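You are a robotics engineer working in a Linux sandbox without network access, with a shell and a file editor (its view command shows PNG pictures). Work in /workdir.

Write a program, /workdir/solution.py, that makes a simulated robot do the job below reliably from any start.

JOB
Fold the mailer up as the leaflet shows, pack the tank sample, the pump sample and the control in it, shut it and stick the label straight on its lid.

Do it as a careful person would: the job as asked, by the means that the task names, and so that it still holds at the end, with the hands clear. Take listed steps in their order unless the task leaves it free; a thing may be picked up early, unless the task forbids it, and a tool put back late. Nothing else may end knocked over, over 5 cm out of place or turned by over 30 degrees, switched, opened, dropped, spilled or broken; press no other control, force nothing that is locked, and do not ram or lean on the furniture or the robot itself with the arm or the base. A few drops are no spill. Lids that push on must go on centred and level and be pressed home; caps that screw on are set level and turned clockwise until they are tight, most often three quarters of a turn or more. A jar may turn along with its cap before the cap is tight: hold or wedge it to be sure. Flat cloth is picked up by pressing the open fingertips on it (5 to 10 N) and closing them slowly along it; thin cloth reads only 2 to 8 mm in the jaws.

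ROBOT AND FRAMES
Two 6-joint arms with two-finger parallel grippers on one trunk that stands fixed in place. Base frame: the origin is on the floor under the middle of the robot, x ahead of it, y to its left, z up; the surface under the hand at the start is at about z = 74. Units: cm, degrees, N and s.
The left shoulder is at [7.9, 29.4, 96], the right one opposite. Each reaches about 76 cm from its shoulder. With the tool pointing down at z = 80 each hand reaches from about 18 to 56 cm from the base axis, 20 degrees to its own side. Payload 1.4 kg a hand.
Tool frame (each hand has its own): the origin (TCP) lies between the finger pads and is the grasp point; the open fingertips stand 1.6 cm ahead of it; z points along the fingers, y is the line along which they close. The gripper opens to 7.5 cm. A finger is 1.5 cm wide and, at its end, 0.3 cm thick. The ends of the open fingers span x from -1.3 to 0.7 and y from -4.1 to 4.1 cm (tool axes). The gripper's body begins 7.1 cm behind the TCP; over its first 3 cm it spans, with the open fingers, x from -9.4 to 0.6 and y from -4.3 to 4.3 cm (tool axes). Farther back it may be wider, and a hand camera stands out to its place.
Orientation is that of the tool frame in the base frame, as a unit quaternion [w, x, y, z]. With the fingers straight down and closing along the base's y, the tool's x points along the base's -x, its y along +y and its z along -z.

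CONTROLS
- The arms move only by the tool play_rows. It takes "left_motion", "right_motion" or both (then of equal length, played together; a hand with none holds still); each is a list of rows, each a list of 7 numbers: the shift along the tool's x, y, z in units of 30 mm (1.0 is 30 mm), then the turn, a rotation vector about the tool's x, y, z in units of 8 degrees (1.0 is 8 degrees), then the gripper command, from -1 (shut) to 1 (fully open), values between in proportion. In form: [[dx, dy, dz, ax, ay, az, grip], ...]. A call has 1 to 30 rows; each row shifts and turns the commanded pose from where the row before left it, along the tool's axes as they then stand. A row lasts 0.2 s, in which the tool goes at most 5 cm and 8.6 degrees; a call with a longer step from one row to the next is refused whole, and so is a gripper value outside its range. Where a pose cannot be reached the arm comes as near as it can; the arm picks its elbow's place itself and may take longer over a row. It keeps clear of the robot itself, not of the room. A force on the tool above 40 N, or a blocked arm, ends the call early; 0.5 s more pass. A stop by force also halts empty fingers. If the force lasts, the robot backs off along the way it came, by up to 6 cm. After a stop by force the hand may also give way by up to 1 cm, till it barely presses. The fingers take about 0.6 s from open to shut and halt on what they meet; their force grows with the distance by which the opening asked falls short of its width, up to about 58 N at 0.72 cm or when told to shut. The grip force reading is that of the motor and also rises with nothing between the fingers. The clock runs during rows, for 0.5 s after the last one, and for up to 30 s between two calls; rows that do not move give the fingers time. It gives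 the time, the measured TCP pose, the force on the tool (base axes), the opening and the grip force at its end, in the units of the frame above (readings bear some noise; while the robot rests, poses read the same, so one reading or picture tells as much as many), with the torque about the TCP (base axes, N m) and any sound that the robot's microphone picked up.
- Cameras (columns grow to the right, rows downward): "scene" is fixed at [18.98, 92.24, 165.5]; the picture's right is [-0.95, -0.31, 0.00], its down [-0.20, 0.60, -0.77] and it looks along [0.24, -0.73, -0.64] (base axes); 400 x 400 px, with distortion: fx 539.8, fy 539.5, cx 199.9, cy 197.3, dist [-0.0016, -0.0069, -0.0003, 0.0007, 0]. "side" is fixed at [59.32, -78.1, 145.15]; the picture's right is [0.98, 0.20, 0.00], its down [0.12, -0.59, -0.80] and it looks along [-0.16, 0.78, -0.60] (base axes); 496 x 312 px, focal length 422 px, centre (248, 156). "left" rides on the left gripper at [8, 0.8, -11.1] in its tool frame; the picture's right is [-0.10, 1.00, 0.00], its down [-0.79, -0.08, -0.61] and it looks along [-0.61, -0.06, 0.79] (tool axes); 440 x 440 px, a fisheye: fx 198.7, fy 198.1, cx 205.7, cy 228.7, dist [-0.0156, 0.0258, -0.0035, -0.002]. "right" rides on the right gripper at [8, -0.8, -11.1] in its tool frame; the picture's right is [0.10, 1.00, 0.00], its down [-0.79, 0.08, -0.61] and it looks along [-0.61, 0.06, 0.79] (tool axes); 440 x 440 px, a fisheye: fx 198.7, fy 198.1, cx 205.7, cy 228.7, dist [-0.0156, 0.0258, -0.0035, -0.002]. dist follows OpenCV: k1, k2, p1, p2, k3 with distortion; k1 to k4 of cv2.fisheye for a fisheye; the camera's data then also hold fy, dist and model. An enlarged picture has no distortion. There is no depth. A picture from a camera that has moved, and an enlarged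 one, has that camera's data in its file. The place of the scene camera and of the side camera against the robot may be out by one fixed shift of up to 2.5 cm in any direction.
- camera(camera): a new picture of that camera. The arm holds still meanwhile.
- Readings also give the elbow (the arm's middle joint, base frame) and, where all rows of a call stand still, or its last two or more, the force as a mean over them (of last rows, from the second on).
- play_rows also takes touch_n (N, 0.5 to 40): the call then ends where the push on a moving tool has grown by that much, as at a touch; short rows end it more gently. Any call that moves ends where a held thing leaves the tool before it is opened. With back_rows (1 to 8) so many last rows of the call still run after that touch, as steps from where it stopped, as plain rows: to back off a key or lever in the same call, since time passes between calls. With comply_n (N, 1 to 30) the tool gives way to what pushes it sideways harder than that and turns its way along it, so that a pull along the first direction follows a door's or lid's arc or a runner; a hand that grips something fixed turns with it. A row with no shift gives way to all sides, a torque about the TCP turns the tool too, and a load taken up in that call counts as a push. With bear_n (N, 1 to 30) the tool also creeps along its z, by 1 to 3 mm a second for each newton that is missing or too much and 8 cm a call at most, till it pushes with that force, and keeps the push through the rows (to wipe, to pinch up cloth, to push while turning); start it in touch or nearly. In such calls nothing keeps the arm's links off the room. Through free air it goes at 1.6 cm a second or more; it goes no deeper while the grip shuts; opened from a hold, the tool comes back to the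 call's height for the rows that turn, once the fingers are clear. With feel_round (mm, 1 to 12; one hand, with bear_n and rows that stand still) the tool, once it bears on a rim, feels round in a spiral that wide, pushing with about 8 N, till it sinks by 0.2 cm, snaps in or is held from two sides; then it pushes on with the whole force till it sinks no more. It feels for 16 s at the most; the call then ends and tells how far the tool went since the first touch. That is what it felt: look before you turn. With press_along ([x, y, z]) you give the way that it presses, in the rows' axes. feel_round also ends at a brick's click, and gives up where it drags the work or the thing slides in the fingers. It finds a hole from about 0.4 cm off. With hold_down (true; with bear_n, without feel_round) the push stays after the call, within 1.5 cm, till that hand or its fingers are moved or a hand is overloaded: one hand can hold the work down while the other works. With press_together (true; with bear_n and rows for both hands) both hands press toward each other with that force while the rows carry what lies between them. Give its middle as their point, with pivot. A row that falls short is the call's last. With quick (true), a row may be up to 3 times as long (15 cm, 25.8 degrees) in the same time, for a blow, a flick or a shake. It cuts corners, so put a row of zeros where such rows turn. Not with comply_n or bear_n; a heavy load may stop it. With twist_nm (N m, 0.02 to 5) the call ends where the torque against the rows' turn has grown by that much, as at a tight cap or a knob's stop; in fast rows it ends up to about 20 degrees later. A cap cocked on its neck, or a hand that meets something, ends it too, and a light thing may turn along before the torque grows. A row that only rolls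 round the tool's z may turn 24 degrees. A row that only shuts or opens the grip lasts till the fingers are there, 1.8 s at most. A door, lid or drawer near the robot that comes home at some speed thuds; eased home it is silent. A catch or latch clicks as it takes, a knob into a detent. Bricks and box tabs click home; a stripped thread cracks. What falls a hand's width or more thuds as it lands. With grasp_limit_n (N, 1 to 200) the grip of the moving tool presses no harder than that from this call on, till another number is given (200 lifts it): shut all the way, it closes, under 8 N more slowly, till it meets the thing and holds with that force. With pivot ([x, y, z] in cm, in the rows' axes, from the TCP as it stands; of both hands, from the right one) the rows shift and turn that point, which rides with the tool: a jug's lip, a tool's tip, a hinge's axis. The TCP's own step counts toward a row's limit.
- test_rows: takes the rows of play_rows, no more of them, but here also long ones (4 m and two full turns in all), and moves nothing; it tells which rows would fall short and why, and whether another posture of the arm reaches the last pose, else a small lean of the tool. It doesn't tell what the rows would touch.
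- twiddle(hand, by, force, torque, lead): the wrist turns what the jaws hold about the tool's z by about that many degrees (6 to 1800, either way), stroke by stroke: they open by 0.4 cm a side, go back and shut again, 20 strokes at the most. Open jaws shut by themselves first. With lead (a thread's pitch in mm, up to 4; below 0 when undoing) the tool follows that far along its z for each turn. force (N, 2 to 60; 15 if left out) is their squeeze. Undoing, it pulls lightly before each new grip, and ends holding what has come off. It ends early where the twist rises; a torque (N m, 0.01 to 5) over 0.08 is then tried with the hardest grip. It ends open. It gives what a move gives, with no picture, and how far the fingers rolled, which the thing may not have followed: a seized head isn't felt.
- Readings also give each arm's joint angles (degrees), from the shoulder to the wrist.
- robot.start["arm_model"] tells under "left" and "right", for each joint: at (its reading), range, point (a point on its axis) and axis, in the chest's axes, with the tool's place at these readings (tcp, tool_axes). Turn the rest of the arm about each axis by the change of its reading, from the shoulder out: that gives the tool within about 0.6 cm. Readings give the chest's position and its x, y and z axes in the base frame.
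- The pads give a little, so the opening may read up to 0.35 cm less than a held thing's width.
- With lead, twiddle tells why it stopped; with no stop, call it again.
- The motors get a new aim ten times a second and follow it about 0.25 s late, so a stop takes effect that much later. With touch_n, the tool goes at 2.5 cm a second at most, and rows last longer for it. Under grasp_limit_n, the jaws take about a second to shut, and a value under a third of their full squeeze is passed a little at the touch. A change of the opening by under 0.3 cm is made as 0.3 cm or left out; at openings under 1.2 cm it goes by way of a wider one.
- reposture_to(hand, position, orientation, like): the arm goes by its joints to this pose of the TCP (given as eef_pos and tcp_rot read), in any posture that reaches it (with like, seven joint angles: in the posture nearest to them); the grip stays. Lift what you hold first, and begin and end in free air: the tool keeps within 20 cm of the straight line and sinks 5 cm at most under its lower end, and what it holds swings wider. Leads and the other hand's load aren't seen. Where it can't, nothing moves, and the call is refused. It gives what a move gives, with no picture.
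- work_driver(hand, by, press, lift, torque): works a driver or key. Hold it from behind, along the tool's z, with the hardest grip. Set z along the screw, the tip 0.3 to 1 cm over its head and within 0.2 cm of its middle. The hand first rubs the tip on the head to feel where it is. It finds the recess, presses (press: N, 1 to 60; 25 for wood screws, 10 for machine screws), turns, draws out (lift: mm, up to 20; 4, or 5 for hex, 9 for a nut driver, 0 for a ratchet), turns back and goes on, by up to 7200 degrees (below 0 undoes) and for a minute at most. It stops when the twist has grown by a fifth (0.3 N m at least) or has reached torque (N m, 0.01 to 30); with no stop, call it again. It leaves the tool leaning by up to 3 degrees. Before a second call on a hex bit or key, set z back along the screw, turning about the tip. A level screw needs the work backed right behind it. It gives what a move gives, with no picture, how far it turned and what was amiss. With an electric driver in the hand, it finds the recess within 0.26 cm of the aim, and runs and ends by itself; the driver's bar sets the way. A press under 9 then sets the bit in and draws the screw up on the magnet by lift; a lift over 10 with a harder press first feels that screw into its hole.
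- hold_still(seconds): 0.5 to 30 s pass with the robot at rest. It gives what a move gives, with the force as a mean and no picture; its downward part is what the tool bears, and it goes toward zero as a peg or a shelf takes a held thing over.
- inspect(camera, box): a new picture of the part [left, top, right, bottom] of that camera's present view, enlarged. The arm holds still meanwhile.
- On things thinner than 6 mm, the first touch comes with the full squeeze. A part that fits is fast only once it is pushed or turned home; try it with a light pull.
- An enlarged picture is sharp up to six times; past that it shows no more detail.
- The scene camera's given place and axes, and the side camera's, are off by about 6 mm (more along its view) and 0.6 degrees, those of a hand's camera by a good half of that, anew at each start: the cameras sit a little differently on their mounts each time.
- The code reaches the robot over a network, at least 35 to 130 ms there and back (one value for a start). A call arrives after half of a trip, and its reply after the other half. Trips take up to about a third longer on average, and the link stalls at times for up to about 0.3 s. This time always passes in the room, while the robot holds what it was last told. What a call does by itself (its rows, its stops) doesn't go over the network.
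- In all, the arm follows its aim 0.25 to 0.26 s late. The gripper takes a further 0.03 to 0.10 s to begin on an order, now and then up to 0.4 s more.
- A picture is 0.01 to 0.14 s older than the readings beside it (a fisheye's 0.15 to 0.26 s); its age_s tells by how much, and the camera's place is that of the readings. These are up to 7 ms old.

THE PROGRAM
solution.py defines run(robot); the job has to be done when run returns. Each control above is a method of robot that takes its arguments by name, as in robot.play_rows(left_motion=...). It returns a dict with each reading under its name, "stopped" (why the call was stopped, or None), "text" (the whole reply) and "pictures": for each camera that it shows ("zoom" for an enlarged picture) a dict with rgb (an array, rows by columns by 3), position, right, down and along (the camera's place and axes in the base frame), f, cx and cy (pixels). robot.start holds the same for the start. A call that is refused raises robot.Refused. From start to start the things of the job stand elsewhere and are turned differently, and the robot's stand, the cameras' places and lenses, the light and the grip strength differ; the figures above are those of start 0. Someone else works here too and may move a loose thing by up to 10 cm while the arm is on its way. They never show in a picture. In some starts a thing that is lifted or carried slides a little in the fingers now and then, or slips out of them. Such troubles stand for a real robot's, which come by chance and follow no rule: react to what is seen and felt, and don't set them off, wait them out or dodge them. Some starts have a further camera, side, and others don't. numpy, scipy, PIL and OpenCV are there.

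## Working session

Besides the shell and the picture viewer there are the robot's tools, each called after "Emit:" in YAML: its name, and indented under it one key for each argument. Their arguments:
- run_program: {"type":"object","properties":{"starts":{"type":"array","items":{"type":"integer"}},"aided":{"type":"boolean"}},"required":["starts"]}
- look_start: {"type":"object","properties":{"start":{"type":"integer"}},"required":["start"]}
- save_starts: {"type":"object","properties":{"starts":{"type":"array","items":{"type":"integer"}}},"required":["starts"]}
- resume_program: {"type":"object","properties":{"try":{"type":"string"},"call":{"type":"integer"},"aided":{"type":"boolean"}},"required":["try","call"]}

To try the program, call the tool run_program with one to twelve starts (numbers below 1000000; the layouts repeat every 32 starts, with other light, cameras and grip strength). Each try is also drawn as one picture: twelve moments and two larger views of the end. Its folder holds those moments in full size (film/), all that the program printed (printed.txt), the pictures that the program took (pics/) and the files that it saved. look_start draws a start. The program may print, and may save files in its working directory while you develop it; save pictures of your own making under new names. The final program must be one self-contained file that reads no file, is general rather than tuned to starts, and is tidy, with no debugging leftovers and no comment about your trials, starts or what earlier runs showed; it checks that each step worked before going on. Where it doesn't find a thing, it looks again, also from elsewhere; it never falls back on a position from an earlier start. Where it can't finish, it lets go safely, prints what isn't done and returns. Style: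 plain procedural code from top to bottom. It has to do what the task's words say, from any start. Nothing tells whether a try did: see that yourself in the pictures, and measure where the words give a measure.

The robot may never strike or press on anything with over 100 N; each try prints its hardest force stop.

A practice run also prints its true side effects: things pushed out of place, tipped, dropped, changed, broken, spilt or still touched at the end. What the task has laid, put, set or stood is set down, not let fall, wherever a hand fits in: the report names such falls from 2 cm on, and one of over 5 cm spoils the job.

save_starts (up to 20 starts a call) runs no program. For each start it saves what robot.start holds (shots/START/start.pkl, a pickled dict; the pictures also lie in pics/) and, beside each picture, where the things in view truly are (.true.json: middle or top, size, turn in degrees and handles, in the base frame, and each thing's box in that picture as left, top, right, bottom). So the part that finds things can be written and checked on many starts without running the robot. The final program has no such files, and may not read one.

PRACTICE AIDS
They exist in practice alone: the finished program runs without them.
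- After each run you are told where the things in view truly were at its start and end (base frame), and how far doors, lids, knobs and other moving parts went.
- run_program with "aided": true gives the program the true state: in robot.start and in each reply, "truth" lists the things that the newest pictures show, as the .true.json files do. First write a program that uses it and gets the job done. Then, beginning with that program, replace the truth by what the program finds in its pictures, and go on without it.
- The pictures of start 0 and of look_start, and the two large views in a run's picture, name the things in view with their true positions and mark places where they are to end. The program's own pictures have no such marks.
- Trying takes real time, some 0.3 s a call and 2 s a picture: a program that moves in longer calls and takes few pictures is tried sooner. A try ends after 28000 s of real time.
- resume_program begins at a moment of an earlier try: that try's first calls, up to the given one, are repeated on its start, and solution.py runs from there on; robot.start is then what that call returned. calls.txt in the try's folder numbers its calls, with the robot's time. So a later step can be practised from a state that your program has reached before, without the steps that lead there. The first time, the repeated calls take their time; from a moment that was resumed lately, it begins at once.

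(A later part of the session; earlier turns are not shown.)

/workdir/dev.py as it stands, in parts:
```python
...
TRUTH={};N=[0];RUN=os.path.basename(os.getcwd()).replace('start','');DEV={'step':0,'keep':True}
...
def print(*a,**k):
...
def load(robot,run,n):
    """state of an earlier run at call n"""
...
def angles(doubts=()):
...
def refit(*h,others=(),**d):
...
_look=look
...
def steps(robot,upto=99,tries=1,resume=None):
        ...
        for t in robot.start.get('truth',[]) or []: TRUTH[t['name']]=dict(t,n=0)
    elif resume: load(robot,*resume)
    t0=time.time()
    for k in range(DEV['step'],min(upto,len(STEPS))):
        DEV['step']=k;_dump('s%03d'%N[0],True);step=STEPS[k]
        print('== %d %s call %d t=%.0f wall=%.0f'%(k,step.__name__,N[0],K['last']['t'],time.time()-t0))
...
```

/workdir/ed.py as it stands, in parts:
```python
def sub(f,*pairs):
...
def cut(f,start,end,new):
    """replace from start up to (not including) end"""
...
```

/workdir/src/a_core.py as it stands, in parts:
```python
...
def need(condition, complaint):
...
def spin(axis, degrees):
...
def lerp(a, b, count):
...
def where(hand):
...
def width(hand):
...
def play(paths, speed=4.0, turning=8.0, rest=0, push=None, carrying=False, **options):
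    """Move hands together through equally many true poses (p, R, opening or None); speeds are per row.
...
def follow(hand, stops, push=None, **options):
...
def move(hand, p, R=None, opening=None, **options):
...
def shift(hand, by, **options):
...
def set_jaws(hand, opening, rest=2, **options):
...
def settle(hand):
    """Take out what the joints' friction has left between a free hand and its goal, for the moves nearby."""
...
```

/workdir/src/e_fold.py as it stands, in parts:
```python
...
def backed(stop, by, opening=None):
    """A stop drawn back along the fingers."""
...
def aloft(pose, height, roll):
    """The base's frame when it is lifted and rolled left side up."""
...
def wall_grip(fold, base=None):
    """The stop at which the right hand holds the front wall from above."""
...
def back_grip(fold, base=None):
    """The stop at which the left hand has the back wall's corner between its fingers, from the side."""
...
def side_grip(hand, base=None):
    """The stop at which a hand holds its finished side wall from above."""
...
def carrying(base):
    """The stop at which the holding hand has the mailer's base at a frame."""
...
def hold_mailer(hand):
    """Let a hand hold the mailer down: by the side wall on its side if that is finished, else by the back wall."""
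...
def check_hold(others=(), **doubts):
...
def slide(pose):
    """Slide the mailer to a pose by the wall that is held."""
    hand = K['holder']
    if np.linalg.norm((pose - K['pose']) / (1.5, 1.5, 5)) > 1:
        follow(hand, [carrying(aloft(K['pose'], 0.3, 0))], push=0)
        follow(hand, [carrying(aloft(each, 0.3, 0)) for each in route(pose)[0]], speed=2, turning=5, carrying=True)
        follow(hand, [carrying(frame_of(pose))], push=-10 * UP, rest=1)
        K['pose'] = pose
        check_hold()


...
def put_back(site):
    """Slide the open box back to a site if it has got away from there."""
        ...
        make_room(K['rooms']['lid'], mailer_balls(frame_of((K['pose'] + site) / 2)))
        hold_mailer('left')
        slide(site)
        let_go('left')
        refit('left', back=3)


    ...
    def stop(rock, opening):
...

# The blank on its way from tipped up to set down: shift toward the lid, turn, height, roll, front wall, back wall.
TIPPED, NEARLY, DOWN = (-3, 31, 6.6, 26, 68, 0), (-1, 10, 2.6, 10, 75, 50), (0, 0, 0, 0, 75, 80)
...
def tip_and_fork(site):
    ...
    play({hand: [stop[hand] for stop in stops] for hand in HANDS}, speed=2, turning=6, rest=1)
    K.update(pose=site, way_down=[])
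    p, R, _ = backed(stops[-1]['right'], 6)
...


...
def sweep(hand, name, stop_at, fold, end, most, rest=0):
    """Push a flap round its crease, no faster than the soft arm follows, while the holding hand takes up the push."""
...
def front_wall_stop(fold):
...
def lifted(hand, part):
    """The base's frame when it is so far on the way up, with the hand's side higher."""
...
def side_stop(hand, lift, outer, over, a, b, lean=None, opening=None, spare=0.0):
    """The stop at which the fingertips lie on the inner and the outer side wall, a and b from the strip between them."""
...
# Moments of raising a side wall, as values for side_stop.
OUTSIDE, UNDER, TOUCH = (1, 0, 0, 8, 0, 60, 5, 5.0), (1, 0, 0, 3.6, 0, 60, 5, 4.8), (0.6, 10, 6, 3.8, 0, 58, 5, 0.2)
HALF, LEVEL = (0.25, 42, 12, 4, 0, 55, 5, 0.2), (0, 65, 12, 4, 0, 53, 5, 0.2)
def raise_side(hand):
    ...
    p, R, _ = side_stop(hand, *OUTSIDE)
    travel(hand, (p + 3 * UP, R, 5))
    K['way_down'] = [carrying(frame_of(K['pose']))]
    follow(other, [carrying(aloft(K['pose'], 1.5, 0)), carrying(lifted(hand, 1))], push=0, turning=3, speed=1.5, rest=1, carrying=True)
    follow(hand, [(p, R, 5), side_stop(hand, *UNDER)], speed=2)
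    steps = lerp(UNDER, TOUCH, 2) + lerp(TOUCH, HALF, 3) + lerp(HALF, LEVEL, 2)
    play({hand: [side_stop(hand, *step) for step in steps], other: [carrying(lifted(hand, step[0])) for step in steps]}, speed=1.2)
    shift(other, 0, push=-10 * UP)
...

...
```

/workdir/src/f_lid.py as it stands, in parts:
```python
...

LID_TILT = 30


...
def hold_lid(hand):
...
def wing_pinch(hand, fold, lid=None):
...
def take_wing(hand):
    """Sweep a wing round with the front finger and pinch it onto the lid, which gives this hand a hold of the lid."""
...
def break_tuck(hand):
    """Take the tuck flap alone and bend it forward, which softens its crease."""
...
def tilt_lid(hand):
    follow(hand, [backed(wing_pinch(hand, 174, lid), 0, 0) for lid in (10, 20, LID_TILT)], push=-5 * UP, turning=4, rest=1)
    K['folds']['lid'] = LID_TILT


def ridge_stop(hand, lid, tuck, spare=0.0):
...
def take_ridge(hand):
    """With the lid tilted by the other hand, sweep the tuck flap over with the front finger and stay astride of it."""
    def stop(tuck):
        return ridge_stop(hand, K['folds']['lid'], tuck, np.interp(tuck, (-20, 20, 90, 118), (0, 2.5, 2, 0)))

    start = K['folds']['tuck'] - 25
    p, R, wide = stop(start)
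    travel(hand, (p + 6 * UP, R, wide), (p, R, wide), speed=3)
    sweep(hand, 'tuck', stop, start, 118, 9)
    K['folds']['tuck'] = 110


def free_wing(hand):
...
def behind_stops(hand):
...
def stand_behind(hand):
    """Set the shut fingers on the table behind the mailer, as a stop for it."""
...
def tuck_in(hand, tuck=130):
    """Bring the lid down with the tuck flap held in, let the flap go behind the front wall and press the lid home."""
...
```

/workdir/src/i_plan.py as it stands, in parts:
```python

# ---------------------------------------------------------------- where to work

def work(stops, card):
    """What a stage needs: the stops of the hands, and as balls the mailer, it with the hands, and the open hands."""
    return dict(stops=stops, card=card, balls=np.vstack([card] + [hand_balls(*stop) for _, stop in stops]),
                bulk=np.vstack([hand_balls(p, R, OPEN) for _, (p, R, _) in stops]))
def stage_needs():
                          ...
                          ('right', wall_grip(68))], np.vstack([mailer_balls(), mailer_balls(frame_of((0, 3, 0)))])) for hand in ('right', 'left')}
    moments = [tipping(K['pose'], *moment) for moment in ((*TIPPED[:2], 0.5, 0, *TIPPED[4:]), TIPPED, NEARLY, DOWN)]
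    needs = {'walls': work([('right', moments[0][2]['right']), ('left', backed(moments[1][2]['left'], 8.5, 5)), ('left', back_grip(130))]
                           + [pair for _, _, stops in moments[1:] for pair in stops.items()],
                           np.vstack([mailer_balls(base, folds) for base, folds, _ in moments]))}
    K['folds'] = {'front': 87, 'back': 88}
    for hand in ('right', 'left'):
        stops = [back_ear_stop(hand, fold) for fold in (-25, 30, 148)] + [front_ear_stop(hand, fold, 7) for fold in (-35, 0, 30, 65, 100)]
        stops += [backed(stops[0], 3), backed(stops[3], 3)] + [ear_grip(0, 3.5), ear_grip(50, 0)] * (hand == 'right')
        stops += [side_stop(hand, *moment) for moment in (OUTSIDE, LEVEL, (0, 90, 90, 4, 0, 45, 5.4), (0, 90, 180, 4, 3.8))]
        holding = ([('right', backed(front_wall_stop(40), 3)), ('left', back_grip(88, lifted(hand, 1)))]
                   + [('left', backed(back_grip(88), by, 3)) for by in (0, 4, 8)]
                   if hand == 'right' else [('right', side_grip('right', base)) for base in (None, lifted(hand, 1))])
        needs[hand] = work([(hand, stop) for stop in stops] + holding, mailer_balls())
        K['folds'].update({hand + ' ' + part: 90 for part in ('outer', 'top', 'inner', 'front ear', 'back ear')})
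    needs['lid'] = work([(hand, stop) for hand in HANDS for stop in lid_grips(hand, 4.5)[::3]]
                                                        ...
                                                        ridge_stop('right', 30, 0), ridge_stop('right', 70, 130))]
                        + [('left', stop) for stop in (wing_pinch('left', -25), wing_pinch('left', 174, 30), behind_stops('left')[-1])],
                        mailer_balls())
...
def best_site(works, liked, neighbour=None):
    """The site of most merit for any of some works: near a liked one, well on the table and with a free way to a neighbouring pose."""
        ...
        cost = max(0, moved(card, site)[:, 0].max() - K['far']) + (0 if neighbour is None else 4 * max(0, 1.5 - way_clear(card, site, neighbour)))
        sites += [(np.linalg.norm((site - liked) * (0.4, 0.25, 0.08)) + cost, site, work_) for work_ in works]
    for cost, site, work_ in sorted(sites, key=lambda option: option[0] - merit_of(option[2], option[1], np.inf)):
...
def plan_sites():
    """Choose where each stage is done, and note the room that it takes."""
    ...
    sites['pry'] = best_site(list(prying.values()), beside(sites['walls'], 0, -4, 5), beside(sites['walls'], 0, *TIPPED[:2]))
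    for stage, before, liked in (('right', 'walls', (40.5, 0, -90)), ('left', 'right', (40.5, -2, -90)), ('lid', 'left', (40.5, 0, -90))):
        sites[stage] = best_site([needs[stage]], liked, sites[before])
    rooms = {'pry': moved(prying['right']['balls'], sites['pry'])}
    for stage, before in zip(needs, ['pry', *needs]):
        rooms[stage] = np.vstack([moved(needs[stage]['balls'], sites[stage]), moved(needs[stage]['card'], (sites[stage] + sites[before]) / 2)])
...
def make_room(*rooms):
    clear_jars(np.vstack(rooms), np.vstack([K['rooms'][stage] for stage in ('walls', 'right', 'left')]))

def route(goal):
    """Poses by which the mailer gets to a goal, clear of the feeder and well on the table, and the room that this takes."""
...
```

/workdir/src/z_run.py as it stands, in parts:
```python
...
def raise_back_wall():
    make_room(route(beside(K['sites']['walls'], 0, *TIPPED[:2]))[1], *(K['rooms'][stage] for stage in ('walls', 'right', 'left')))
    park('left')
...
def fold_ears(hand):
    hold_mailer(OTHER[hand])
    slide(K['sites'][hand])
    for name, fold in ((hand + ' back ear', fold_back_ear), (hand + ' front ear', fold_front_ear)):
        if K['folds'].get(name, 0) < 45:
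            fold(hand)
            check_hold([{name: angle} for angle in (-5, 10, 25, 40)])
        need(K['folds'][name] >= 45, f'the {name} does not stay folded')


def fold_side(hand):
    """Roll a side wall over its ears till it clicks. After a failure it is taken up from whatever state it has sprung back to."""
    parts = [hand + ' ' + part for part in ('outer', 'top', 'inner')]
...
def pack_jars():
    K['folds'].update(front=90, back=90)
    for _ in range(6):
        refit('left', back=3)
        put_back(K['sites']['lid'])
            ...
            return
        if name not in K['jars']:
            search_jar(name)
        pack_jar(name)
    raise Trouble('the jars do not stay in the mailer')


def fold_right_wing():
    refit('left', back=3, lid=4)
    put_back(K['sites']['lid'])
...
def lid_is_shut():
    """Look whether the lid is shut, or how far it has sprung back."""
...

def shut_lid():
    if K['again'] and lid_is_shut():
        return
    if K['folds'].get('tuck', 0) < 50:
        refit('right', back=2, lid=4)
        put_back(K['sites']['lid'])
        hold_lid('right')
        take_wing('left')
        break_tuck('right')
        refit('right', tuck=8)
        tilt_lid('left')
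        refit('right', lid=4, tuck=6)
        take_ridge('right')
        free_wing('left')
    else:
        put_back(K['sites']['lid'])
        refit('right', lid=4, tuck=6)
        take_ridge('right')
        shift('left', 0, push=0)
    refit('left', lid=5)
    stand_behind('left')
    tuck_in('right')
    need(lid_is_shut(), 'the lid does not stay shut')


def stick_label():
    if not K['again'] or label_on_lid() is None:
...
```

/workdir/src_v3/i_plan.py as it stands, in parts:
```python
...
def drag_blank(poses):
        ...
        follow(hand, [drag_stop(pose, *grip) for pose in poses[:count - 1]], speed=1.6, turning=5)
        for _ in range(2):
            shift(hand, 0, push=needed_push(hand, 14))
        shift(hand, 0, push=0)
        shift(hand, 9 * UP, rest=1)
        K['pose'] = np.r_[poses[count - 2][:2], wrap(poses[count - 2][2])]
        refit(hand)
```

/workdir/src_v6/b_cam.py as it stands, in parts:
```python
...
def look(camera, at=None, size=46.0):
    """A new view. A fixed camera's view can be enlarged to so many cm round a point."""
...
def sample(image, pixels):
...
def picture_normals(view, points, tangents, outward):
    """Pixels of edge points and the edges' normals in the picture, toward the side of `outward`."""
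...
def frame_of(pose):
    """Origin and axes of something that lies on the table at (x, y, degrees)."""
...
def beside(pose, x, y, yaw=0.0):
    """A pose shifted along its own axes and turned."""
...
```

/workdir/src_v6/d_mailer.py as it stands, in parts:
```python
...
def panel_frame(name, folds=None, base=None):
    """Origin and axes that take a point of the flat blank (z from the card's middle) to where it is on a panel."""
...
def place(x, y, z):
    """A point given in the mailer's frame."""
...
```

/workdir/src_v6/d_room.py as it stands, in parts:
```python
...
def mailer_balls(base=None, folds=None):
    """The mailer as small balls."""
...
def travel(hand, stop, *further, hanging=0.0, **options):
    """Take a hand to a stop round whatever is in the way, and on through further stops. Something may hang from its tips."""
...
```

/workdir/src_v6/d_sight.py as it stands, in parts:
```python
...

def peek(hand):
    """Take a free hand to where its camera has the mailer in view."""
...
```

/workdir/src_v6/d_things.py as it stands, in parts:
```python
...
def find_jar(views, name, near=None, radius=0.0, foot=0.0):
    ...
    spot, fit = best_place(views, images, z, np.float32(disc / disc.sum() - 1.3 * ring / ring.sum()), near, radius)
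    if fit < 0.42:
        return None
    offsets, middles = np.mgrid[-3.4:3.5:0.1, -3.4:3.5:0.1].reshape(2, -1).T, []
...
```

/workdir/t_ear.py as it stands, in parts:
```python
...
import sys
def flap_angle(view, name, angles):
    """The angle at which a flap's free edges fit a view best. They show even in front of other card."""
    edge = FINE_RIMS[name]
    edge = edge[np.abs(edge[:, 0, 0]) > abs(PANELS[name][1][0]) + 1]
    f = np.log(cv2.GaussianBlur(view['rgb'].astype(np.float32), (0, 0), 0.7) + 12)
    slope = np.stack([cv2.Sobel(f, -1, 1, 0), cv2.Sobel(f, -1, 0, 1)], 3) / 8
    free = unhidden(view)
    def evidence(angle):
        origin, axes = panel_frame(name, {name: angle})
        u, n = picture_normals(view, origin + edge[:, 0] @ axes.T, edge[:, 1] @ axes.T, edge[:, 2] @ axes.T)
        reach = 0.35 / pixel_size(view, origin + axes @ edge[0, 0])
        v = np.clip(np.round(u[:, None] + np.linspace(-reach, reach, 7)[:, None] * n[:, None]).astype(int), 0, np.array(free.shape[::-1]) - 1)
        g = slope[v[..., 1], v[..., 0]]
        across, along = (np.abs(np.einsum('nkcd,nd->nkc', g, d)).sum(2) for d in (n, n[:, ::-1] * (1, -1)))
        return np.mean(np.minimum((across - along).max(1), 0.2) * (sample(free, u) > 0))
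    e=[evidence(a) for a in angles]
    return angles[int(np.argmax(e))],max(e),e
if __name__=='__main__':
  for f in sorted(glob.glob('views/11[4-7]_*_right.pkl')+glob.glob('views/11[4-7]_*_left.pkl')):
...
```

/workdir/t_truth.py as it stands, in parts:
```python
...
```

```bash
cd /workdir; cat > e1.py <<'E'
from ed import *
# waiting outside the side's strip with the jaws nearly shut
sub('e_', "OUTSIDE, UNDER, TOUCH = (1, 0, 0, 8, 0, 60, 5, 5.0),", "OUTSIDE, UNDER, TOUCH = (1, 0, 0, 8, 0, 60, 1, 5.0),",
"""    travel(hand, (p + 3 * UP, R, 5))
""", """    travel(hand, (p + 3 * UP, R, 1))
""",
"""    follow(other, [carrying(aloft(K['pose'], 1.5, 0)), carrying(lifted(hand, 1))], push=0, turning=3, speed=1.5, rest=1, carrying=True)
    follow(hand, [(p, R, 5), side_stop(hand, *UNDER)], speed=2)
""", """    follow(other, [carrying(aloft(K['pose'], 1.5, 0)), carrying(lifted(hand, 1))], push=0, turning=3, speed=1.5, rest=1, carrying=True)
    need(np.linalg.norm(where(other)[0] - carrying(lifted(hand, 1))[0]) < 2.5, f'the {other} hand cannot lift the mailer here')
    follow(hand, [side_stop(hand, *moment) for moment in (OUTSIDE, (*UNDER[:6], 1, UNDER[7]), UNDER)], speed=2)
""",
"""    if np.linalg.norm((pose - K['pose']) / (1.5, 1.5, 5)) > 1:
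        follow(hand, [carrying(aloft(K['pose'], 0.3, 0))], push=0)
        follow(hand, [carrying(aloft(each, 0.3, 0)) for each in route(pose)[0]], speed=2, turning=5, carrying=True)
        follow(hand, [carrying(frame_of(pose))], push=-10 * UP, rest=1)
        K['pose'] = pose
        check_hold()
""", """    for _ in range(2):
        if np.linalg.norm((pose - K['pose']) / (1.3, 1.5, 4.5)) > 1:
            follow(hand, [carrying(aloft(K['pose'], 0.3, 0))], push=0)
            follow(hand, [carrying(aloft(each, 0.3, 0)) for each in route(pose)[0]], speed=2, turning=5, carrying=True)
            follow(hand, [carrying(frame_of(pose))], push=-10 * UP, rest=1)
            K['pose'] = pose
            check_hold()
""")
sub('d_s', """def peek(hand):""", '''def flap_angle(view, name, angles):
    """The angle at which a flap's free edges fit a view best. They show even in front of other card."""
    edge = FINE_RIMS[name][np.abs(FINE_RIMS[name][:, 0, 0]) > abs(PANELS[name][1][0]) + 1]
    colour, free = np.log(cv2.GaussianBlur(view['rgb'].astype(np.float32), (0, 0), 0.7) + 12), unhidden(view)
    slope = np.stack([cv2.Sobel(colour, -1, 1, 0), cv2.Sobel(colour, -1, 0, 1)], 3) / 8

    def evidence(angle):
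        origin, axes = panel_frame(name, {name: angle})
        u, n = picture_normals(view, origin + edge[:, 0] @ axes.T, edge[:, 1] @ axes.T, edge[:, 2] @ axes.T)
        steps = np.linspace(-0.35, 0.35, 7) / pixel_size(view, origin + axes @ edge[0, 0])
        near = np.clip(np.round(u[:, None] + steps[:, None] * n[:, None]).astype(int), 0, np.array(free.shape[::-1]) - 1)
        across, along = (np.abs(np.einsum('nkcd,nd->nkc', slope[near[..., 1], near[..., 0]], d)).sum(2) for d in (n, n[:, ::-1] * (1, -1)))
        return np.mean(np.minimum((across - along).max(1), 0.2) * (sample(free, u) > 0))

    return max(angles, key=evidence)


def peek(hand):''')
sub('z_', """    hold_mailer(OTHER[hand])
    slide(K['sites'][hand])
    for name, fold in ((hand + ' back ear', fold_back_ear), (hand + ' front ear', fold_front_ear)):
        if K['folds'].get(name, 0) < 45:
            fold(hand)
            check_hold([{name: angle} for angle in (-5, 10, 25, 40)])
        need(K['folds'][name] >= 45, f'the {name} does not stay folded')
""", """    hold_mailer(OTHER[hand])
    for name, fold in ((hand + ' back ear', fold_back_ear), (hand + ' front ear', fold_front_ear)):
        for _ in range(3):
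            if K['folds'].get(name, 0) < 62:
                slide(K['sites'][hand])
                fold(hand)
                check_hold([{name: angle} for angle in (-5, 10, 25, 40)])
                if fold is fold_back_ear:
                    K['folds'][name] = flap_angle(look(hand), name, range(-5, 111, 5))
        need(K['folds'][name] >= 50, f'the {name} does not stay folded')
""",
"""    hold_mailer('left')
    slide(K['sites']['right'])
    for force""", """    hold_mailer('left')
    slide(K['sites']['front'])
    for force""",
"for stage in ('walls', 'right', 'left')))", "for stage in FOLDING))")
sub('i_', """    K['folds'] = {'front': 87, 'back': 88}
""", """    K['folds'] = {'front': 87, 'back': 88}
    holding = [('left', backed(back_grip(88), by, 3)) for by in (0, 4)]
    needs['front'] = work([('right', stop) for stop in (backed(front_wall_stop(40), 5), front_wall_stop(158))] + holding, mailer_balls())
""", """        holding = ([('right', backed(front_wall_stop(40), 3)), ('left', back_grip(88, lifted(hand, 1)))]
                   + [('left', backed(back_grip(88), by, 3)) for by in (0, 4, 8)]
                   if hand == 'right' else [('right', side_grip('right', base)) for base in (None, lifted(hand, 1))])
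        needs[hand] = work([(hand, stop) for stop in stops] + holding, mailer_balls())
""", """        holding = (holding + [('left', back_grip(88, lifted(hand, 1))), ('left', backed(back_grip(88), 8, 3))]
                   if hand == 'right' else [('right', side_grip('right', base)) for base in (None, lifted(hand, 1))])
        needs[hand] = work([(hand, stop) for stop in stops] + holding, mailer_balls())
""", """    for stage, before, liked in (('right', 'walls', (40.5, 0, -90)), ('left', 'right', (40.5, -2, -90)), ('lid', 'left', (40.5, 0, -90))):
        sites[stage] = best_site([needs[stage]], liked, sites[before])
""", """    for stage, before, liked in (('right', 'walls', (40.5, 0, -90)), ('left', 'right', (40.5, -2, -90)), ('lid', 'left', (40.5, 0, -90))):
        sites[stage] = best_site([needs[stage]], liked, sites[before])
    sites['front'] = best_site([needs['front']], sites['right'], sites['walls'])
""", "for stage in ('walls', 'right', 'left')]))", "for stage in FOLDING]))",
"""# ---------------------------------------------------------------- where to work
""", """# ---------------------------------------------------------------- where to work

FOLDING = ('walls', 'front', 'right', 'left')

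""",
"""(wing_pinch('left', -25), wing_pinch('left', 174, 30), behind_stops('left')[-1])],""", """(backed(wing_pinch('left', -25), 4), wing_pinch('left', 174, 30), *behind_stops('left')[::3])],""")
E
python3 e1.py; time (OMP_NUM_THREADS=1 python3 t_merit.py 0 5 9 14 17 18 19 21 > d1.txt & OMP_NUM_THREADS=1 python3 t_merit.py 22 23 24 25 27 28 31 3 > d2.txt; wait); cat d1.txt d2.txt | sed 's/ | l\[40.5 -2 -95\][^|]*//; s/w\[[^|]*|//'
```

```text
0 25 [56 -28 -85]  f[37.5 2 -75] 21:l3.j4 24:l2.j4 f6.1 t1.8 | r[37.5 2 -80] 9:r9.j2 10:r11.j5 f2.2 t5.2| l[40.5 0 -90] 11:l9.j5 20:r4.j4 f4.9 t10.6
5 25 [56 -17 -91]  f[36 10 -65] 15:l2.j2 17:l3.j2 f5.2 t1.9 | r[34.5 10 -70] 8:l18.j4 9:r11.j5 f2.3 t4.8| l[40.5 0 -90] 11:l9.j5 20:r4.j4 f4.4 t10.6
9 25 [43 -28 -58]  f[37.5 8 -75] 17:l3.j4 19:l2.j4 f6.2 t1.8 | r[37.5 8 -75] 8:l18.j4 10:r11.j5 f1.2 t6.5| l[40.5 0 -90] 11:l9.j5 20:r4.j4 f4.8 t10.6
14 25 [38 -28 -77]  f[42 8 -90] 16:l2.j4 17:l3.j4 f6.6 t4.4 | r[42 8 -90] 7:l18.j4 7:l19.j5 f1.0 t7.2| l[40.5 0 -90] 11:l9.j5 20:r4.j4 f5.5 t10.6
17 20 [33 -34 -91]  f[40.5 4 -80] 17:l3.j4 19:l2.j4 f10.1 t4.0 | r[40.5 4 -80] 9:l18.j4 9:r11.j5 f1.8 t8.1| l[40.5 0 -90] 11:l9.j5 20:r4.j4 f10.0 t10.6
18 20 [50 -21 -106]  f[36 8 -65] 13:l2.j2 14:l3.j2 f3.6 t1.9 | r[33 8 -70] 9:r11.j5 10:l18.j4 f2.0 t3.3| l[40.5 0 -90] 11:l9.j5 20:r4.j4 f1.9 t10.6
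19 30 [44 -22 -102]  f[39 8 -85] 16:l3.j4 16:l2.j4 f2.8 t2.0 | r[37.5 8 -85] 6:l18.j4 12:l19.j5 f0.9 t4.0 | l[42 -2 -90] 12:l9.j2 15:l3.j2 f2.0 t7.2 | l[40.5 0 -90] 11:l9.j5 20:r4.j4 f3.7 t10.6
21 25 [41 -24 -76]  f[37.5 12 -75] 16:l3.j4 17:l2.j4 f8.3 t1.8 | r[37.5 12 -80] 6:l18.j4 6:l19.j5 f1.2 t5.2 | l[40.5 0 -95] 10:l9.j2 12:l3.j2 f3.3 t6.9 | l[40.5 0 -90] 11:l9.j5 20:r4.j4 f3.4 t10.6
22 20 [47 -24 -87]  f[36 6 -65] 11:l3.j2 12:l2.j2 f4.0 t1.9 | r[34.5 6 -75] 10:l18.j4 10:r9.j2 f1.4 t3.6| l[40.5 0 -90] 11:l9.j5 20:r4.j4 f4.8 t10.6
23 25 [44 -21 -87]  f[37.5 10 -75] 16:l3.j4 17:l2.j4 f3.5 t1.8 | r[34.5 10 -80] 6:l18.j4 10:l19.j5 f0.9 t2.3 | l[42 0 -90] 10:l9.j2 13:l3.j2 f1.6 t7.2 | l[40.5 0 -90] 11:l9.j5 20:r4.j4 f1.7 t10.6
24 25 [52 -18 -122]  f[36 10 -65] 15:l2.j2 17:l3.j2 f4.4 t1.9 | r[34.5 10 -70] 8:l18.j4 9:r11.j5 f1.6 t4.8| l[40.5 0 -90] 11:l9.j5 20:r4.j4 f3.7 t10.6
25 20 [44 -27 -123]  f[36 6 -65] 11:l3.j2 12:l2.j2 f6.4 t1.9 | r[34.5 6 -75] 10:l18.j4 10:r9.j2 f2.0 t3.6| l[40.5 0 -90] 11:l9.j5 20:r4.j4 f5.3 t10.6
27 20 [34 -24 -105]  f[42 12 -80] 16:l2.j4 16:l3.j4 f10.1 t5.4 | r[42 12 -80] 6:l18.j4 11:l19.j5 f1.0 t9.6| l[40.5 0 -90] 11:l9.j5 20:r4.j4 f6.3 t10.6
28 20 [43 -28 -81]  f[36 8 -65] 13:l2.j2 14:l3.j2 f8.6 t1.9 | r[33 8 -70] 9:r11.j5 10:l18.j4 f1.4 t3.3| l[40.5 0 -90] 11:l9.j5 20:r4.j4 f4.8 t10.6
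31 35 [63 -11 -101]  f[42.5 -4 -90] 18:l3.j4 19:l2.j4 f9.6 t4.9 | r[42.5 -4 -90] 9:r9.j2 9:l18.j4 f3.4 t7.7 | l[41 -2 -90] 10:l9.j2 13:l3.j2 f11.2 t6.2 | l[41 0 -90] 11:l9.j5 20:r4.j4 f6.1 t11.1
3 35 [57 -26 -109]  f[41 4 -80] 17:l3.j4 19:l2.j4 f6.4 t4.5 | r[41 4 -80] 9:r11.j5 9:l18.j4 f1.6 t8.6 | l[41 -2 -90] 10:l9.j2 13:l3.j2 f9.5 t6.2 | l[41 0 -90] 11:l9.j5 20:r4.j4 f4.8 t11.1
real	1m53.203s
user	3m20.887s
sys	0m0.089s
```

```bash
cd /workdir; cat > e1.py <<'E'
from ed import *
sub('i_', """        sites += [(np.linalg.norm(""", """        cost += 0.7 * max(0, 37.5 - site[0])
        sites += [(np.linalg.norm(""")
# lid: the tuck flap must not trap the wing
sub('f_', """    K['folds']['lid'] = LID_TILT
""", """    K['folds']['lid'] = LID_TILT - 4
""", """        return ridge_stop(hand, K['folds']['lid'], tuck, np.interp(tuck, (-20, 20, 90, 118), (0, 2.5, 2, 0)))

    start = K['folds']['tuck'] - 25
""", """        return ridge_stop(hand, K['folds']['lid'] + 3, tuck, np.interp(tuck, (-20, 20, 85, RIDGE), (0, 2.5, 2, 0)))

    start = K['folds']['tuck'] - 25
""", """    sweep(hand, 'tuck', stop, start, 118, 9)
    K['folds']['tuck'] = 110
""", """    sweep(hand, 'tuck', stop, start, RIDGE, 9)
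    K['folds'].update(lid=K['folds']['lid'] + 2, tuck=RIDGE - 3)
""", "LID_TILT = 30\n", "# How far the lid is tilted and its tuck flap folded while the hands change; a flap that is folded farther traps the wing.\nLID_TILT, RIDGE = 30, 110\n")
sub('z_', """        refit('right', tuck=8)
        tilt_lid('left')
        refit('right', lid=4, tuck=6)
""", """        refit('right', tuck=2)
        tilt_lid('left')
        refit('right', lid=1.5, tuck=1.5)
""")
E
python3 e1.py; RAW=1 AT=-6,2,9,8 python3 showv.py 4 330 117_65_626 117_70_455 117_67_575 117_68_524 117_69_437 117_72_576 117_73_467 117_81_527
cat > t_x.py <<'E'
from dev import *
for f in '117_65_626 117_70_455 117_67_575 117_68_524 117_69_437 117_72_576 117_73_467 117_81_527'.split():
    d=pickle.load(open('views/%s_left.pkl'%f,'rb'));n=int(f.split('_')[2]);k,t,m,s=pickle.load(open('st/%s/c%03d.pkl'%(f[:6],n),'rb'))
    K.update(pose=k['pose'],folds=dict(k['folds']));K['folds']['lid']=28
    print(f,flap_angle(d['view'],'left wing',range(60,171,4)),d['truth']['mailer left lid wing']['now'])
E
python3 t_x.py
```

```text
117_65_626 88 120.1
117_70_455 92 131.6
117_67_575 108 114.5
117_68_524 76 103.4
117_69_437 60 103.4
117_72_576 84 103.4
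117_73_467 76 103.4
117_81_527 168 103.4
```

View /workdir/v/a.png

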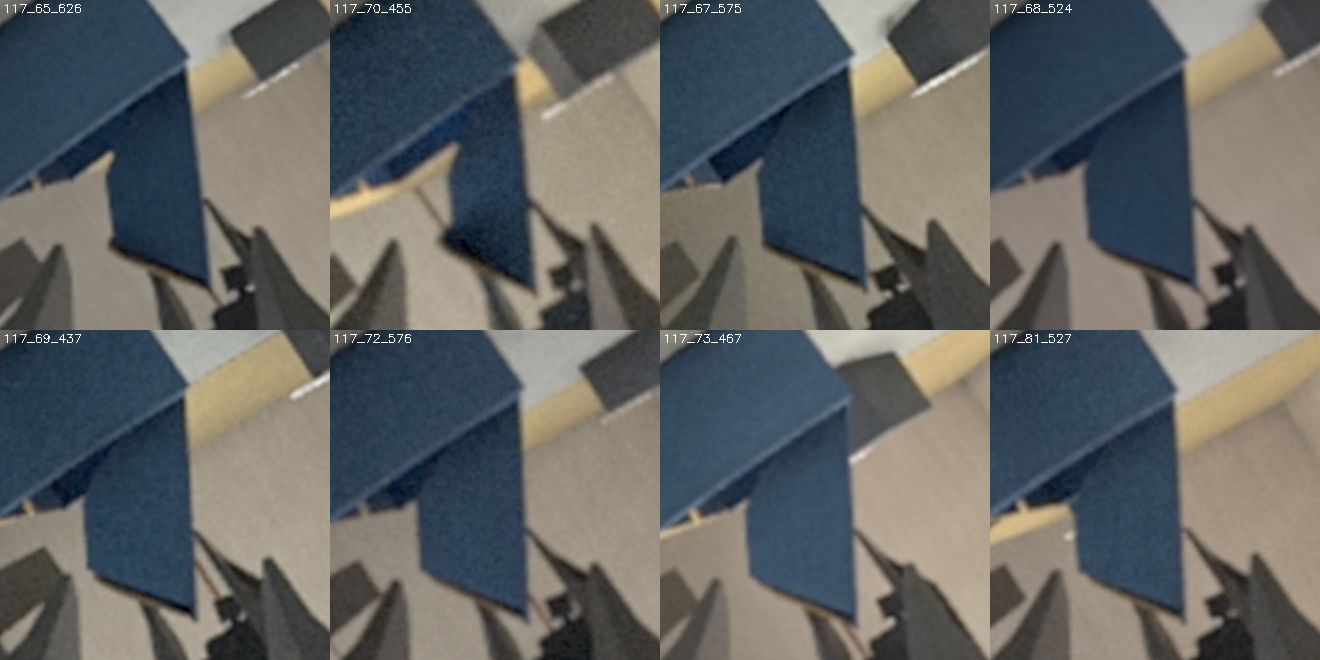

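```bash
cd /workdir; cat > e1.py <<'E'
from ed import *
sub('f_', "LID_TILT, RIDGE = 30, 110", "LID_TILT, RIDGE = 30, 108")
cut('z_', "def shut_lid():", "def stick_label():", '''def shut_lid():
    if K['again'] and lid_is_shut():
        return
    if K['folds'].get('tuck', 0) < 50:
        refit('right', back=2, lid=4)
        put_back(K['sites']['lid'])
        hold_lid('right')
        take_wing('left')
        break_tuck('right')
        refit('right', tuck=2)
        tilt_lid('left')
        refit('right', lid=1.5, tuck=1.5)
        take_ridge('right')
        free_wing('left')
        refit('left', lid=3)
        stand_behind('left')
    else:
        stand_behind('left')
        take_ridge('right')
    tuck_in('right')
    need(lid_is_shut(), 'the lid does not stay shut')


''')
sub('z_', """        if name not in K['jars']:
            search_jar(name)
        pack_jar(name)
""", """        if name not in K['jars']:
            search_jar(name)
        if (np.abs((K['jars'][name] - K['pose'][:2]) @ frame_of(K['pose'])[1][:2, :2]) < (8, 5)).all():
            K['packed'].append(name)
            del K['jars'][name]
        else:
            pack_jar(name)
""", "    for _ in range(6):\n        refit('left', back=3)", "    for _ in range(9):\n        refit('left', back=3)")
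sub('d_t', "    if fit < 0.42:\n", "    if fit < (0.25 if foot else 0.42):\n")
E
python3 e1.py; grep -h -E "slipped|held thing left|moved|slid" runs/11[4-7]*/log.txt | sed 's/.*! *[0-9]* //' | cut -c1-120 | sort | uniq -c | sort -rn | head
cat > solution.py <<'E'
import sys; sys.path.insert(0,'/workdir')
from dev import *
def run(robot):
    load(robot,'117_83',155)
    for c in ('scene','side','left','right'):
        look(c,place(0,5,5),50)
    print(TRUTH['mailer']);angles()
    for k,v in TRUTH.items():
        if k.startswith('mailer ') and abs(v.get('now',0))>1: print(k,v['now'])
    print(K['toff'],K['sites']['walls'],K['pose'])
E
```

```text
      6 heard: click | stopped in row 27 (left hand): the held thing left the tool; the commanded pose is now the measured one
      5 stopped in row 2 (right hand): the held thing left the tool; the commanded pose is now the measured one
      4 heard: click | stopped in row 27 (right hand): the held thing left the tool; the commanded pose is now the measured one
      4 heard: click | stopped in row 26 (left hand): the held thing left the tool; the commanded pose is now the measured one
      3 stopped in row 27 (right hand): the held thing left the tool; the commanded pose is now the measured one
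      3 stopped in row 27 (left hand): the held thing left the tool; the commanded pose is now the measured one
      3 stopped in row 24 (right hand): the held thing left the tool; the commanded pose is now the measured one
      2 stopped in row 3 (right hand): the held thing left the tool; the commanded pose is now the measured one
      2 stopped in row 26 (right hand): the held thing left the tool; the commanded pose is now the measured one
      2 heard: click | stopped in row 26 (right hand): the held thing left the tool; the commanded pose is now the measured one
```

Emit:
resume_program:
  try: "117_start83"
  call: 155
  aided: true

```text
start 83: the program ran to its end; ended at 233 s after 4 calls; force stops 1, the hardest at 40 N; side effects: lab box front is still touched; picture: runs/118_start83/film.png
truly, at the start (base frame, cm): mailer middle [41.7, 11.8, 74.1], turned -86.0 degrees; tank sample middle [40.5, 40.3, 75.7], turned 20.0 degrees; mailer inside top [42.1, 11.8, 74.3], turned -86.0 degrees; pump sample middle [62.9, 40.2, 75.7], turned 179.0 degrees; control middle [68.8, 27.4, 75.7], turned 73.0 degrees; label middle [43.5, -22.2, 81.5], turned -102.0 degrees; mailer right front ear middle [34.6, 0.5, 74.1], turned to -0.0 degrees (shut 90.0, open 0.0); mailer front wall middle [33.7, 11.2, 74.1], turned to 0.0 degrees (shut 90.0, open 0.0); mailer right outer wall middle [42.6, 0.1, 74.1], turned to -0.0 degrees (shut 90.0, open 0.0); mailer right wall top middle [42.8, -3.1, 74.1], turned to -0.0 degrees (shut 90.0, open 0.0); mailer right inner wall middle [43.1, -6.3, 74.1], turned to -0.0 degrees (shut 90.0, open 0.0); mailer left front ear middle [33.0, 21.9, 74.1], turned to -0.0 degrees (shut 90.0, open 0.0);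 mailer left wall top middle [40.5, 26.8, 74.1], turned to -0.0 degrees (shut 90.0, open 0.0); mailer left inner wall middle [40.3, 29.9, 74.1], turned to -0.0 degrees (shut 90.0, open 0.0); mailer left outer wall middle [40.8, 23.5, 74.1], turned to -0.0 degrees (shut 90.0, open 0.0); mailer right back ear middle [50.4, 1.7, 74.1], turned to 0.0 degrees (shut 90.0, open 0.0)
truly, at the end (base frame, cm): mailer middle [41.9, 7.2, 77.6], turned -50.0 degrees; tank sample middle [40.5, 40.3, 75.7], turned 20.0 degrees; mailer inside top [42.2, 7.4, 77.7], turned -50.0 degrees; pump sample middle [62.9, 40.2, 75.7], turned 179.0 degrees; control middle [68.8, 27.4, 75.7], turned 73.0 degrees; label middle [43.5, -22.2, 81.5], turned -102.0 degrees; mailer front wall middle [37.6, 2.8, 81.0], turned to 60.8 degrees (shut 90.0, open 0.0); mailer right front ear middle [44.4, -5.3, 79.3], turned to 0.2 degrees (shut 90.0, open 0.0); mailer right outer wall middle [49.4, -1.7, 75.9], turned to 1.1 degrees (shut 90.0, open 0.0); mailer left back ear middle [40.9, 20.4, 78.2], turned to 0.5 degrees (shut 90.0, open 0.0); mailer right wall top middle [51.5, -4.2, 75.4], turned to 0.7 degrees (shut 90.0, open 0.0); mailer left lid wing middle [47.6, 25.0, 77.5], turned to 0.5 degrees (shut 90.0, open 0.0); mailer left inner wall middle [30.3, 20.8, 80.4], turned to -0.0 degrees (shut 90.0, open 0.0); mailer left wall top middle [32.3, 18.5, 79.9], turned to 0.3 degrees (shut 90.0, open 0.0); mailer right inner wall middle [53.5, -6.5, 75.1], turned to 0.9 degrees (shut 90.0, open 0.0); mailer left front ear middle [30.7, 11.0, 82.5], turned to 0.1 degrees (shut 90.0, open 0.0)
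truly, parts that move: mailer right front ear turns from 90 (shut) to 0 (open) degrees: -0 at the start, -0 to 0.2 on the way, 0.2 at the end; mailer front wall turns from 90 (shut) to 0 (open) degrees: 0 at the start, 0 to 103.6 on the way, 60.8 at the end; mailer right outer wall turns from 90 (shut) to 0 (open) degrees: -0 at the start, -0 to 1.1 on the way, 1.1 at the end; mailer right wall top turns from 90 (shut) to 0 (open) degrees: -0 at the start, -0 to 0.7 on the way, 0.7 at the end; mailer right inner wall turns from 90 (shut) to 0 (open) degrees: -0 at the start, -0.1 to 0.9 on the way, 0.9 at the end; mailer left front ear turns from 90 (shut) to 0 (open) degrees: -0 at the start, -0 to 0.1 on the way, 0.1 at the end; mailer left wall top turns from 90 (shut) to 0 (open) degrees: -0 at the start, -0 to 0.5 on the way, 0.3 at the end; mailer left inner wall turns from 90 (shut) to 0 (open) degrees: -0 at the start, -0 to -0 on the way, -0 at the end
{'name': 'mailer', 'centre': [41.9, 7.2, 77.6], 'size': [17.6, 10.3, 0.3], 'yaw': -50.0, 'tilt': 12, 'foot_top_z': [75.4, 79.8], 'n': 159}
   #159 [41.9 7.2 -50] err [-1.6 0.3 5.8]  tilt 12 fr=61 ~bk=3
mailer front wall 60.8
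mailer right outer wall 1.1
mailer back wall 2.8
[0.01 -0.28 0.23] [43.25 8 -75] [40.35 7.22 -44]
```

```bash
cd /workdir; cat > e1.py <<'E'
from ed import *
cut('e_', "# The blank on its way from tipped up", "    K.update(pose=site, way_down=[])", '''# The blank on its way from tipped up to set down: shift toward the lid, turn, roll, front wall, back wall.
TIPPED, NEARLY, DOWN = (-3, 31, 26, 68, 0), (-1, 10, 10, 75, 50), (0, 0, 0, 75, 80)


def tipping(site, shift_, yaw, roll, front, back, droop=0.0):
    """The base's frame, the folds and the stops of both hands at a moment of raising the walls.

    The blank hangs down from the front crease by the droop, and its lowest corner just clears the table."""
    origin, axes = aloft(beside(site, 0, shift_, yaw), 20.9 * sin(roll) + 9 * sin(droop), roll)
    drooped = axes @ spin((1, 0, 0), -droop)
    base = origin + (drooped - axes) @ vec(0, 5.15, 0), drooped
    return base, {'front': front - droop, 'back': back}, {'right': wall_grip(front - droop, base), 'left': back_grip(back, base)}


def tip_and_fork(site):
    """Tip the blank up by its front wall, take the back wall from the side and fold it well over. That hand keeps its hold."""
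    fold, front = K['folds']['front'] + 8, TIPPED[3]
    (p, R, _), up = wall_grip(fold), panel_frame('front', {'front': fold})[1] @ vec(0, -1, 0)
    travel('right', (p + 4.5 * up, R, 3.5))
    move('right', p + 0.5 * up, speed=1.5)
    settle('right')
    follow('right', [(p, R, 3.5), (p, R, 0)], rest=2)
    need(width('right') > 0.08, 'the right hand missed the front wall')
    tipped = (*TIPPED, max(0, front - K['folds']['front']))
    stops = [tipping(site, *TIPPED[:2], part ** 2 * TIPPED[2], front, 0, part * tipped[-1])[2] for part in (0.25, 0.5, 0.75, 1)]
    K['way_down'] = [stop['right'] for stop in stops[::-1]]
    poses = route(beside(site, 0, *TIPPED[:2]))[0]
    follow('right', [wall_grip(front)] + [wall_grip(front, aloft(pose, 0.5, 0)) for pose in poses] + K['way_down'][::-1],
           speed=1.5, turning=4, rest=1, carrying=True)
    K['pose'] = poses[-1]
    need(width('right') > 0.08 and np.linalg.norm(lag('right')[:3]) < 1.3, 'the blank did not come along freely')
    settle('right')
    shift('right', 0)
    fork = stops[-1]['left']
    p, R, _ = backed(fork, 8.5)
    travel('left', (p + 6 * UP, R, 6), (p, R, 6))
    PROBE(tipping(site, *tipped))
    follow('left', [backed(fork, 0, 6)], speed=2)
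    set_jaws('left', 0, rest=3)
    need(0.08 < width('left') < 0.7, 'the left hand missed the back wall')
    stops = [tipping(site, *moment)[2] for moment in lerp(tipped, (*NEARLY, 0), 4) + lerp(NEARLY, DOWN, 3)]
    play({hand: [stop[hand] for stop in stops] for hand in HANDS}, speed=2, turning=6, rest=1)
''')
sub('i_', """((*TIPPED[:2], 0.5, 0, *TIPPED[4:]), TIPPED, NEARLY, DOWN)]""", """((*TIPPED[:2], 1, *TIPPED[3:]), (*TIPPED, 6), (*TIPPED, 18), NEARLY, DOWN)]""",
"backed(moments[1][2]['left'], 8.5, 5)", "backed(moments[1][2]['left'], 8.5, 6)")
E
python3 e1.py; cat >> dev.py <<'E'
def PROBE(t):
    (o,A),folds,_=t
    for c in K['fixed']: _look(c,o,50)
    m=TRUTH.get('mailer');e=TRUTH.get('mailer left back ear')
    if m: print('   probe base',vec(*m['centre'])+(*K['toff'][:2],0)-o,'tilt',m['tilt'],'(%.0f)'%np.degrees(np.arccos(A[2,2])),'ear',vec(*e['centre'])+(*K['toff'][:2],0)-(o+A@vec(-10.8,8.1,0.15)),N[0]-e['n'],'fr',TRUTH['mailer front wall']['now'],'(%.0f)'%folds['front'])
E
cat > solution.py <<'E'
import sys; sys.path.insert(0,'/workdir')
from dev import *
def run(robot):
    steps(robot,5,1,('117_83',144))
E
```

```text
(no output)
```

Emit:
resume_program:
  try: "117_start83"
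  call: 144
  aided: true

```text
start 83: the program crashed; ended at 206 s after 0 calls; force stops 1, the hardest at 40 N; side effects: none; picture: runs/119_start83/film.png
truly, at the start (base frame, cm): mailer middle [41.7, 11.8, 74.1], turned -86.0 degrees; tank sample middle [40.5, 40.3, 75.7], turned 20.0 degrees; mailer inside top [42.1, 11.8, 74.3], turned -86.0 degrees; pump sample middle [62.9, 40.2, 75.7], turned 179.0 degrees; control middle [68.8, 27.4, 75.7], turned 73.0 degrees; label middle [43.5, -22.2, 81.5], turned -102.0 degrees; mailer right front ear middle [34.6, 0.5, 74.1], turned to -0.0 degrees (shut 90.0, open 0.0); mailer front wall middle [33.7, 11.2, 74.1], turned to 0.0 degrees (shut 90.0, open 0.0); mailer right outer wall middle [42.6, 0.1, 74.1], turned to -0.0 degrees (shut 90.0, open 0.0); mailer right wall top middle [42.8, -3.1, 74.1], turned to -0.0 degrees (shut 90.0, open 0.0); mailer right inner wall middle [43.1, -6.3, 74.1], turned to -0.0 degrees (shut 90.0, open 0.0); mailer left front ear middle [33.0, 21.9, 74.1], turned to -0.0 degrees (shut 90.0, open 0.0); mailer left wall top middle [40.5, 26.8, 74.1], turned to -0.0 degrees (shut 90.0, open 0.0); mailer left inner wall middle [40.3, 29.9, 74.1], turned to -0.0 degrees (shut 90.0, open 0.0); mailer left outer wall middle [40.8, 23.5, 74.1], turned to -0.0 degrees (shut 90.0, open 0.0); mailer right back ear middle [50.4, 1.7, 74.1], turned to 0.0 degrees (shut 90.0, open 0.0)
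truly, at the end (base frame, cm): mailer middle [40.8, 9.7, 74.2], turned -76.0 degrees; tank sample middle [40.5, 40.3, 75.7], turned 20.0 degrees; mailer inside top [41.2, 9.8, 74.3], turned -76.0 degrees; pump sample middle [62.9, 40.2, 75.7], turned 179.0 degrees; control middle [68.8, 27.4, 75.7], turned 73.0 degrees; label middle [43.5, -22.2, 81.5], turned -102.0 degrees; mailer front wall middle [34.0, 8.1, 76.3], turned to 50.1 degrees (shut 90.0, open 0.0); mailer left front ear middle [31.5, 18.6, 76.3], turned to 0.1 degrees (shut 90.0, open 0.0); mailer left outer wall middle [38.0, 21.2, 74.2], turned to 0.4 degrees (shut 90.0, open 0.0); mailer right front ear middle [36.6, -2.3, 76.3], turned to 0.1 degrees (shut 90.0, open 0.0); mailer left wall top middle [37.3, 24.3, 74.2], turned to 0.3 degrees (shut 90.0, open 0.0); mailer left inner wall middle [36.5, 27.4, 74.2], turned to -0.0 degrees (shut 90.0, open 0.0); mailer back wall middle [48.6, 11.6, 74.2], turned to -0.0 degrees (shut 90.0, open 0.0); mailer right outer wall middle [43.5, -1.7, 74.2], turned to 0.5 degrees (shut 90.0, open 0.0); mailer left back ear middle [45.9, 22.0, 74.2], turned to 0.3 degrees (shut 90.0, open 0.0); mailer right wall top middle [44.3, -4.8, 74.2], turned to -0.0 degrees (shut 90.0, open 0.0)
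truly, parts that move: mailer right front ear turns from 90 (shut) to 0 (open) degrees: -0 at the start, -0 to 0.1 on the way, 0.1 at the end; mailer front wall turns from 90 (shut) to 0 (open) degrees: 0 at the start, 0 to 103.6 on the way, 50.1 at the end; mailer right outer wall turns from 90 (shut) to 0 (open) degrees: -0 at the start, -0 to 0.7 on the way, 0.5 at the end; mailer right wall top turns from 90 (shut) to 0 (open) degrees: -0 at the start, -0 to 0.3 on the way, -0 at the end; mailer right inner wall turns from 90 (shut) to 0 (open) degrees: -0 at the start, -0 to -0 on the way, -0 at the end; mailer left front ear turns from 90 (shut) to 0 (open) degrees: -0 at the start, -0 to 0.1 on the way, 0.1 at the end; mailer left wall top turns from 90 (shut) to 0 (open) degrees: -0 at the start, -0 to 0.5 on the way, 0.3 at the end; mailer left inner wall turns from 90 (shut) to 0 (open) degrees: -0 at the start, -0 to -0 on the way, -0 at the end
== 3 raise_back_wall call 144 t=205 wall=0
Traceback (most recent call last):
  File "solution.py", line 4, in run
    steps(robot,5,1,('117_83',144))
    ~~~~~^^^^^^^^^^^^^^^^^^^^^^^^^^
  File "/workdir/dev.py", line 105, in steps
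    if attempt(step): break
       ~~~~~~~^^^^^^
  File "/workdir/dev.py", line 90, in attempt
    try: action(*a);return True
         ~~~~~~^^^^
  File "/workdir/src/z_run.py", line 45, in raise_back_wall
    make_room(route(beside(K['sites']['walls'], 0, *TIPPED[:2]))[1], *(K['rooms'][stage] for stage in FOLDING))
    ~~~~~~~~~^^^^^^^^^^^^^^^^^^^^^^^^^^^^^^^^^^^^^^^^^^^^^^^^^^^^^^^^^^^^^^^^^^^^^^^^^^^^^^^^^^^^^^^^^^^^^^^^^^
  File "/workdir/src/z_run.py", line 45, in <genexpr>
    make_room(route(beside(K['sites']['walls'], 0, *TIPPED[:2]))[1], *(K['rooms'][stage] for stage in FOLDING))
                                                                       ~~~~~~~~~~^^^^^^^
KeyError: 'front'
```

```bash
cd /workdir; python3 - <<'E'
from ed import *
sub('dev.py',"    elif resume: load(robot,*resume)\n","    elif resume:\n        load(robot,*resume)\n        if 'front' not in K.get('sites',{'front':0}) or DEV.get('replan'): plan_sites();print(K['sites'])\n")
E
```

```text
(no output)
```

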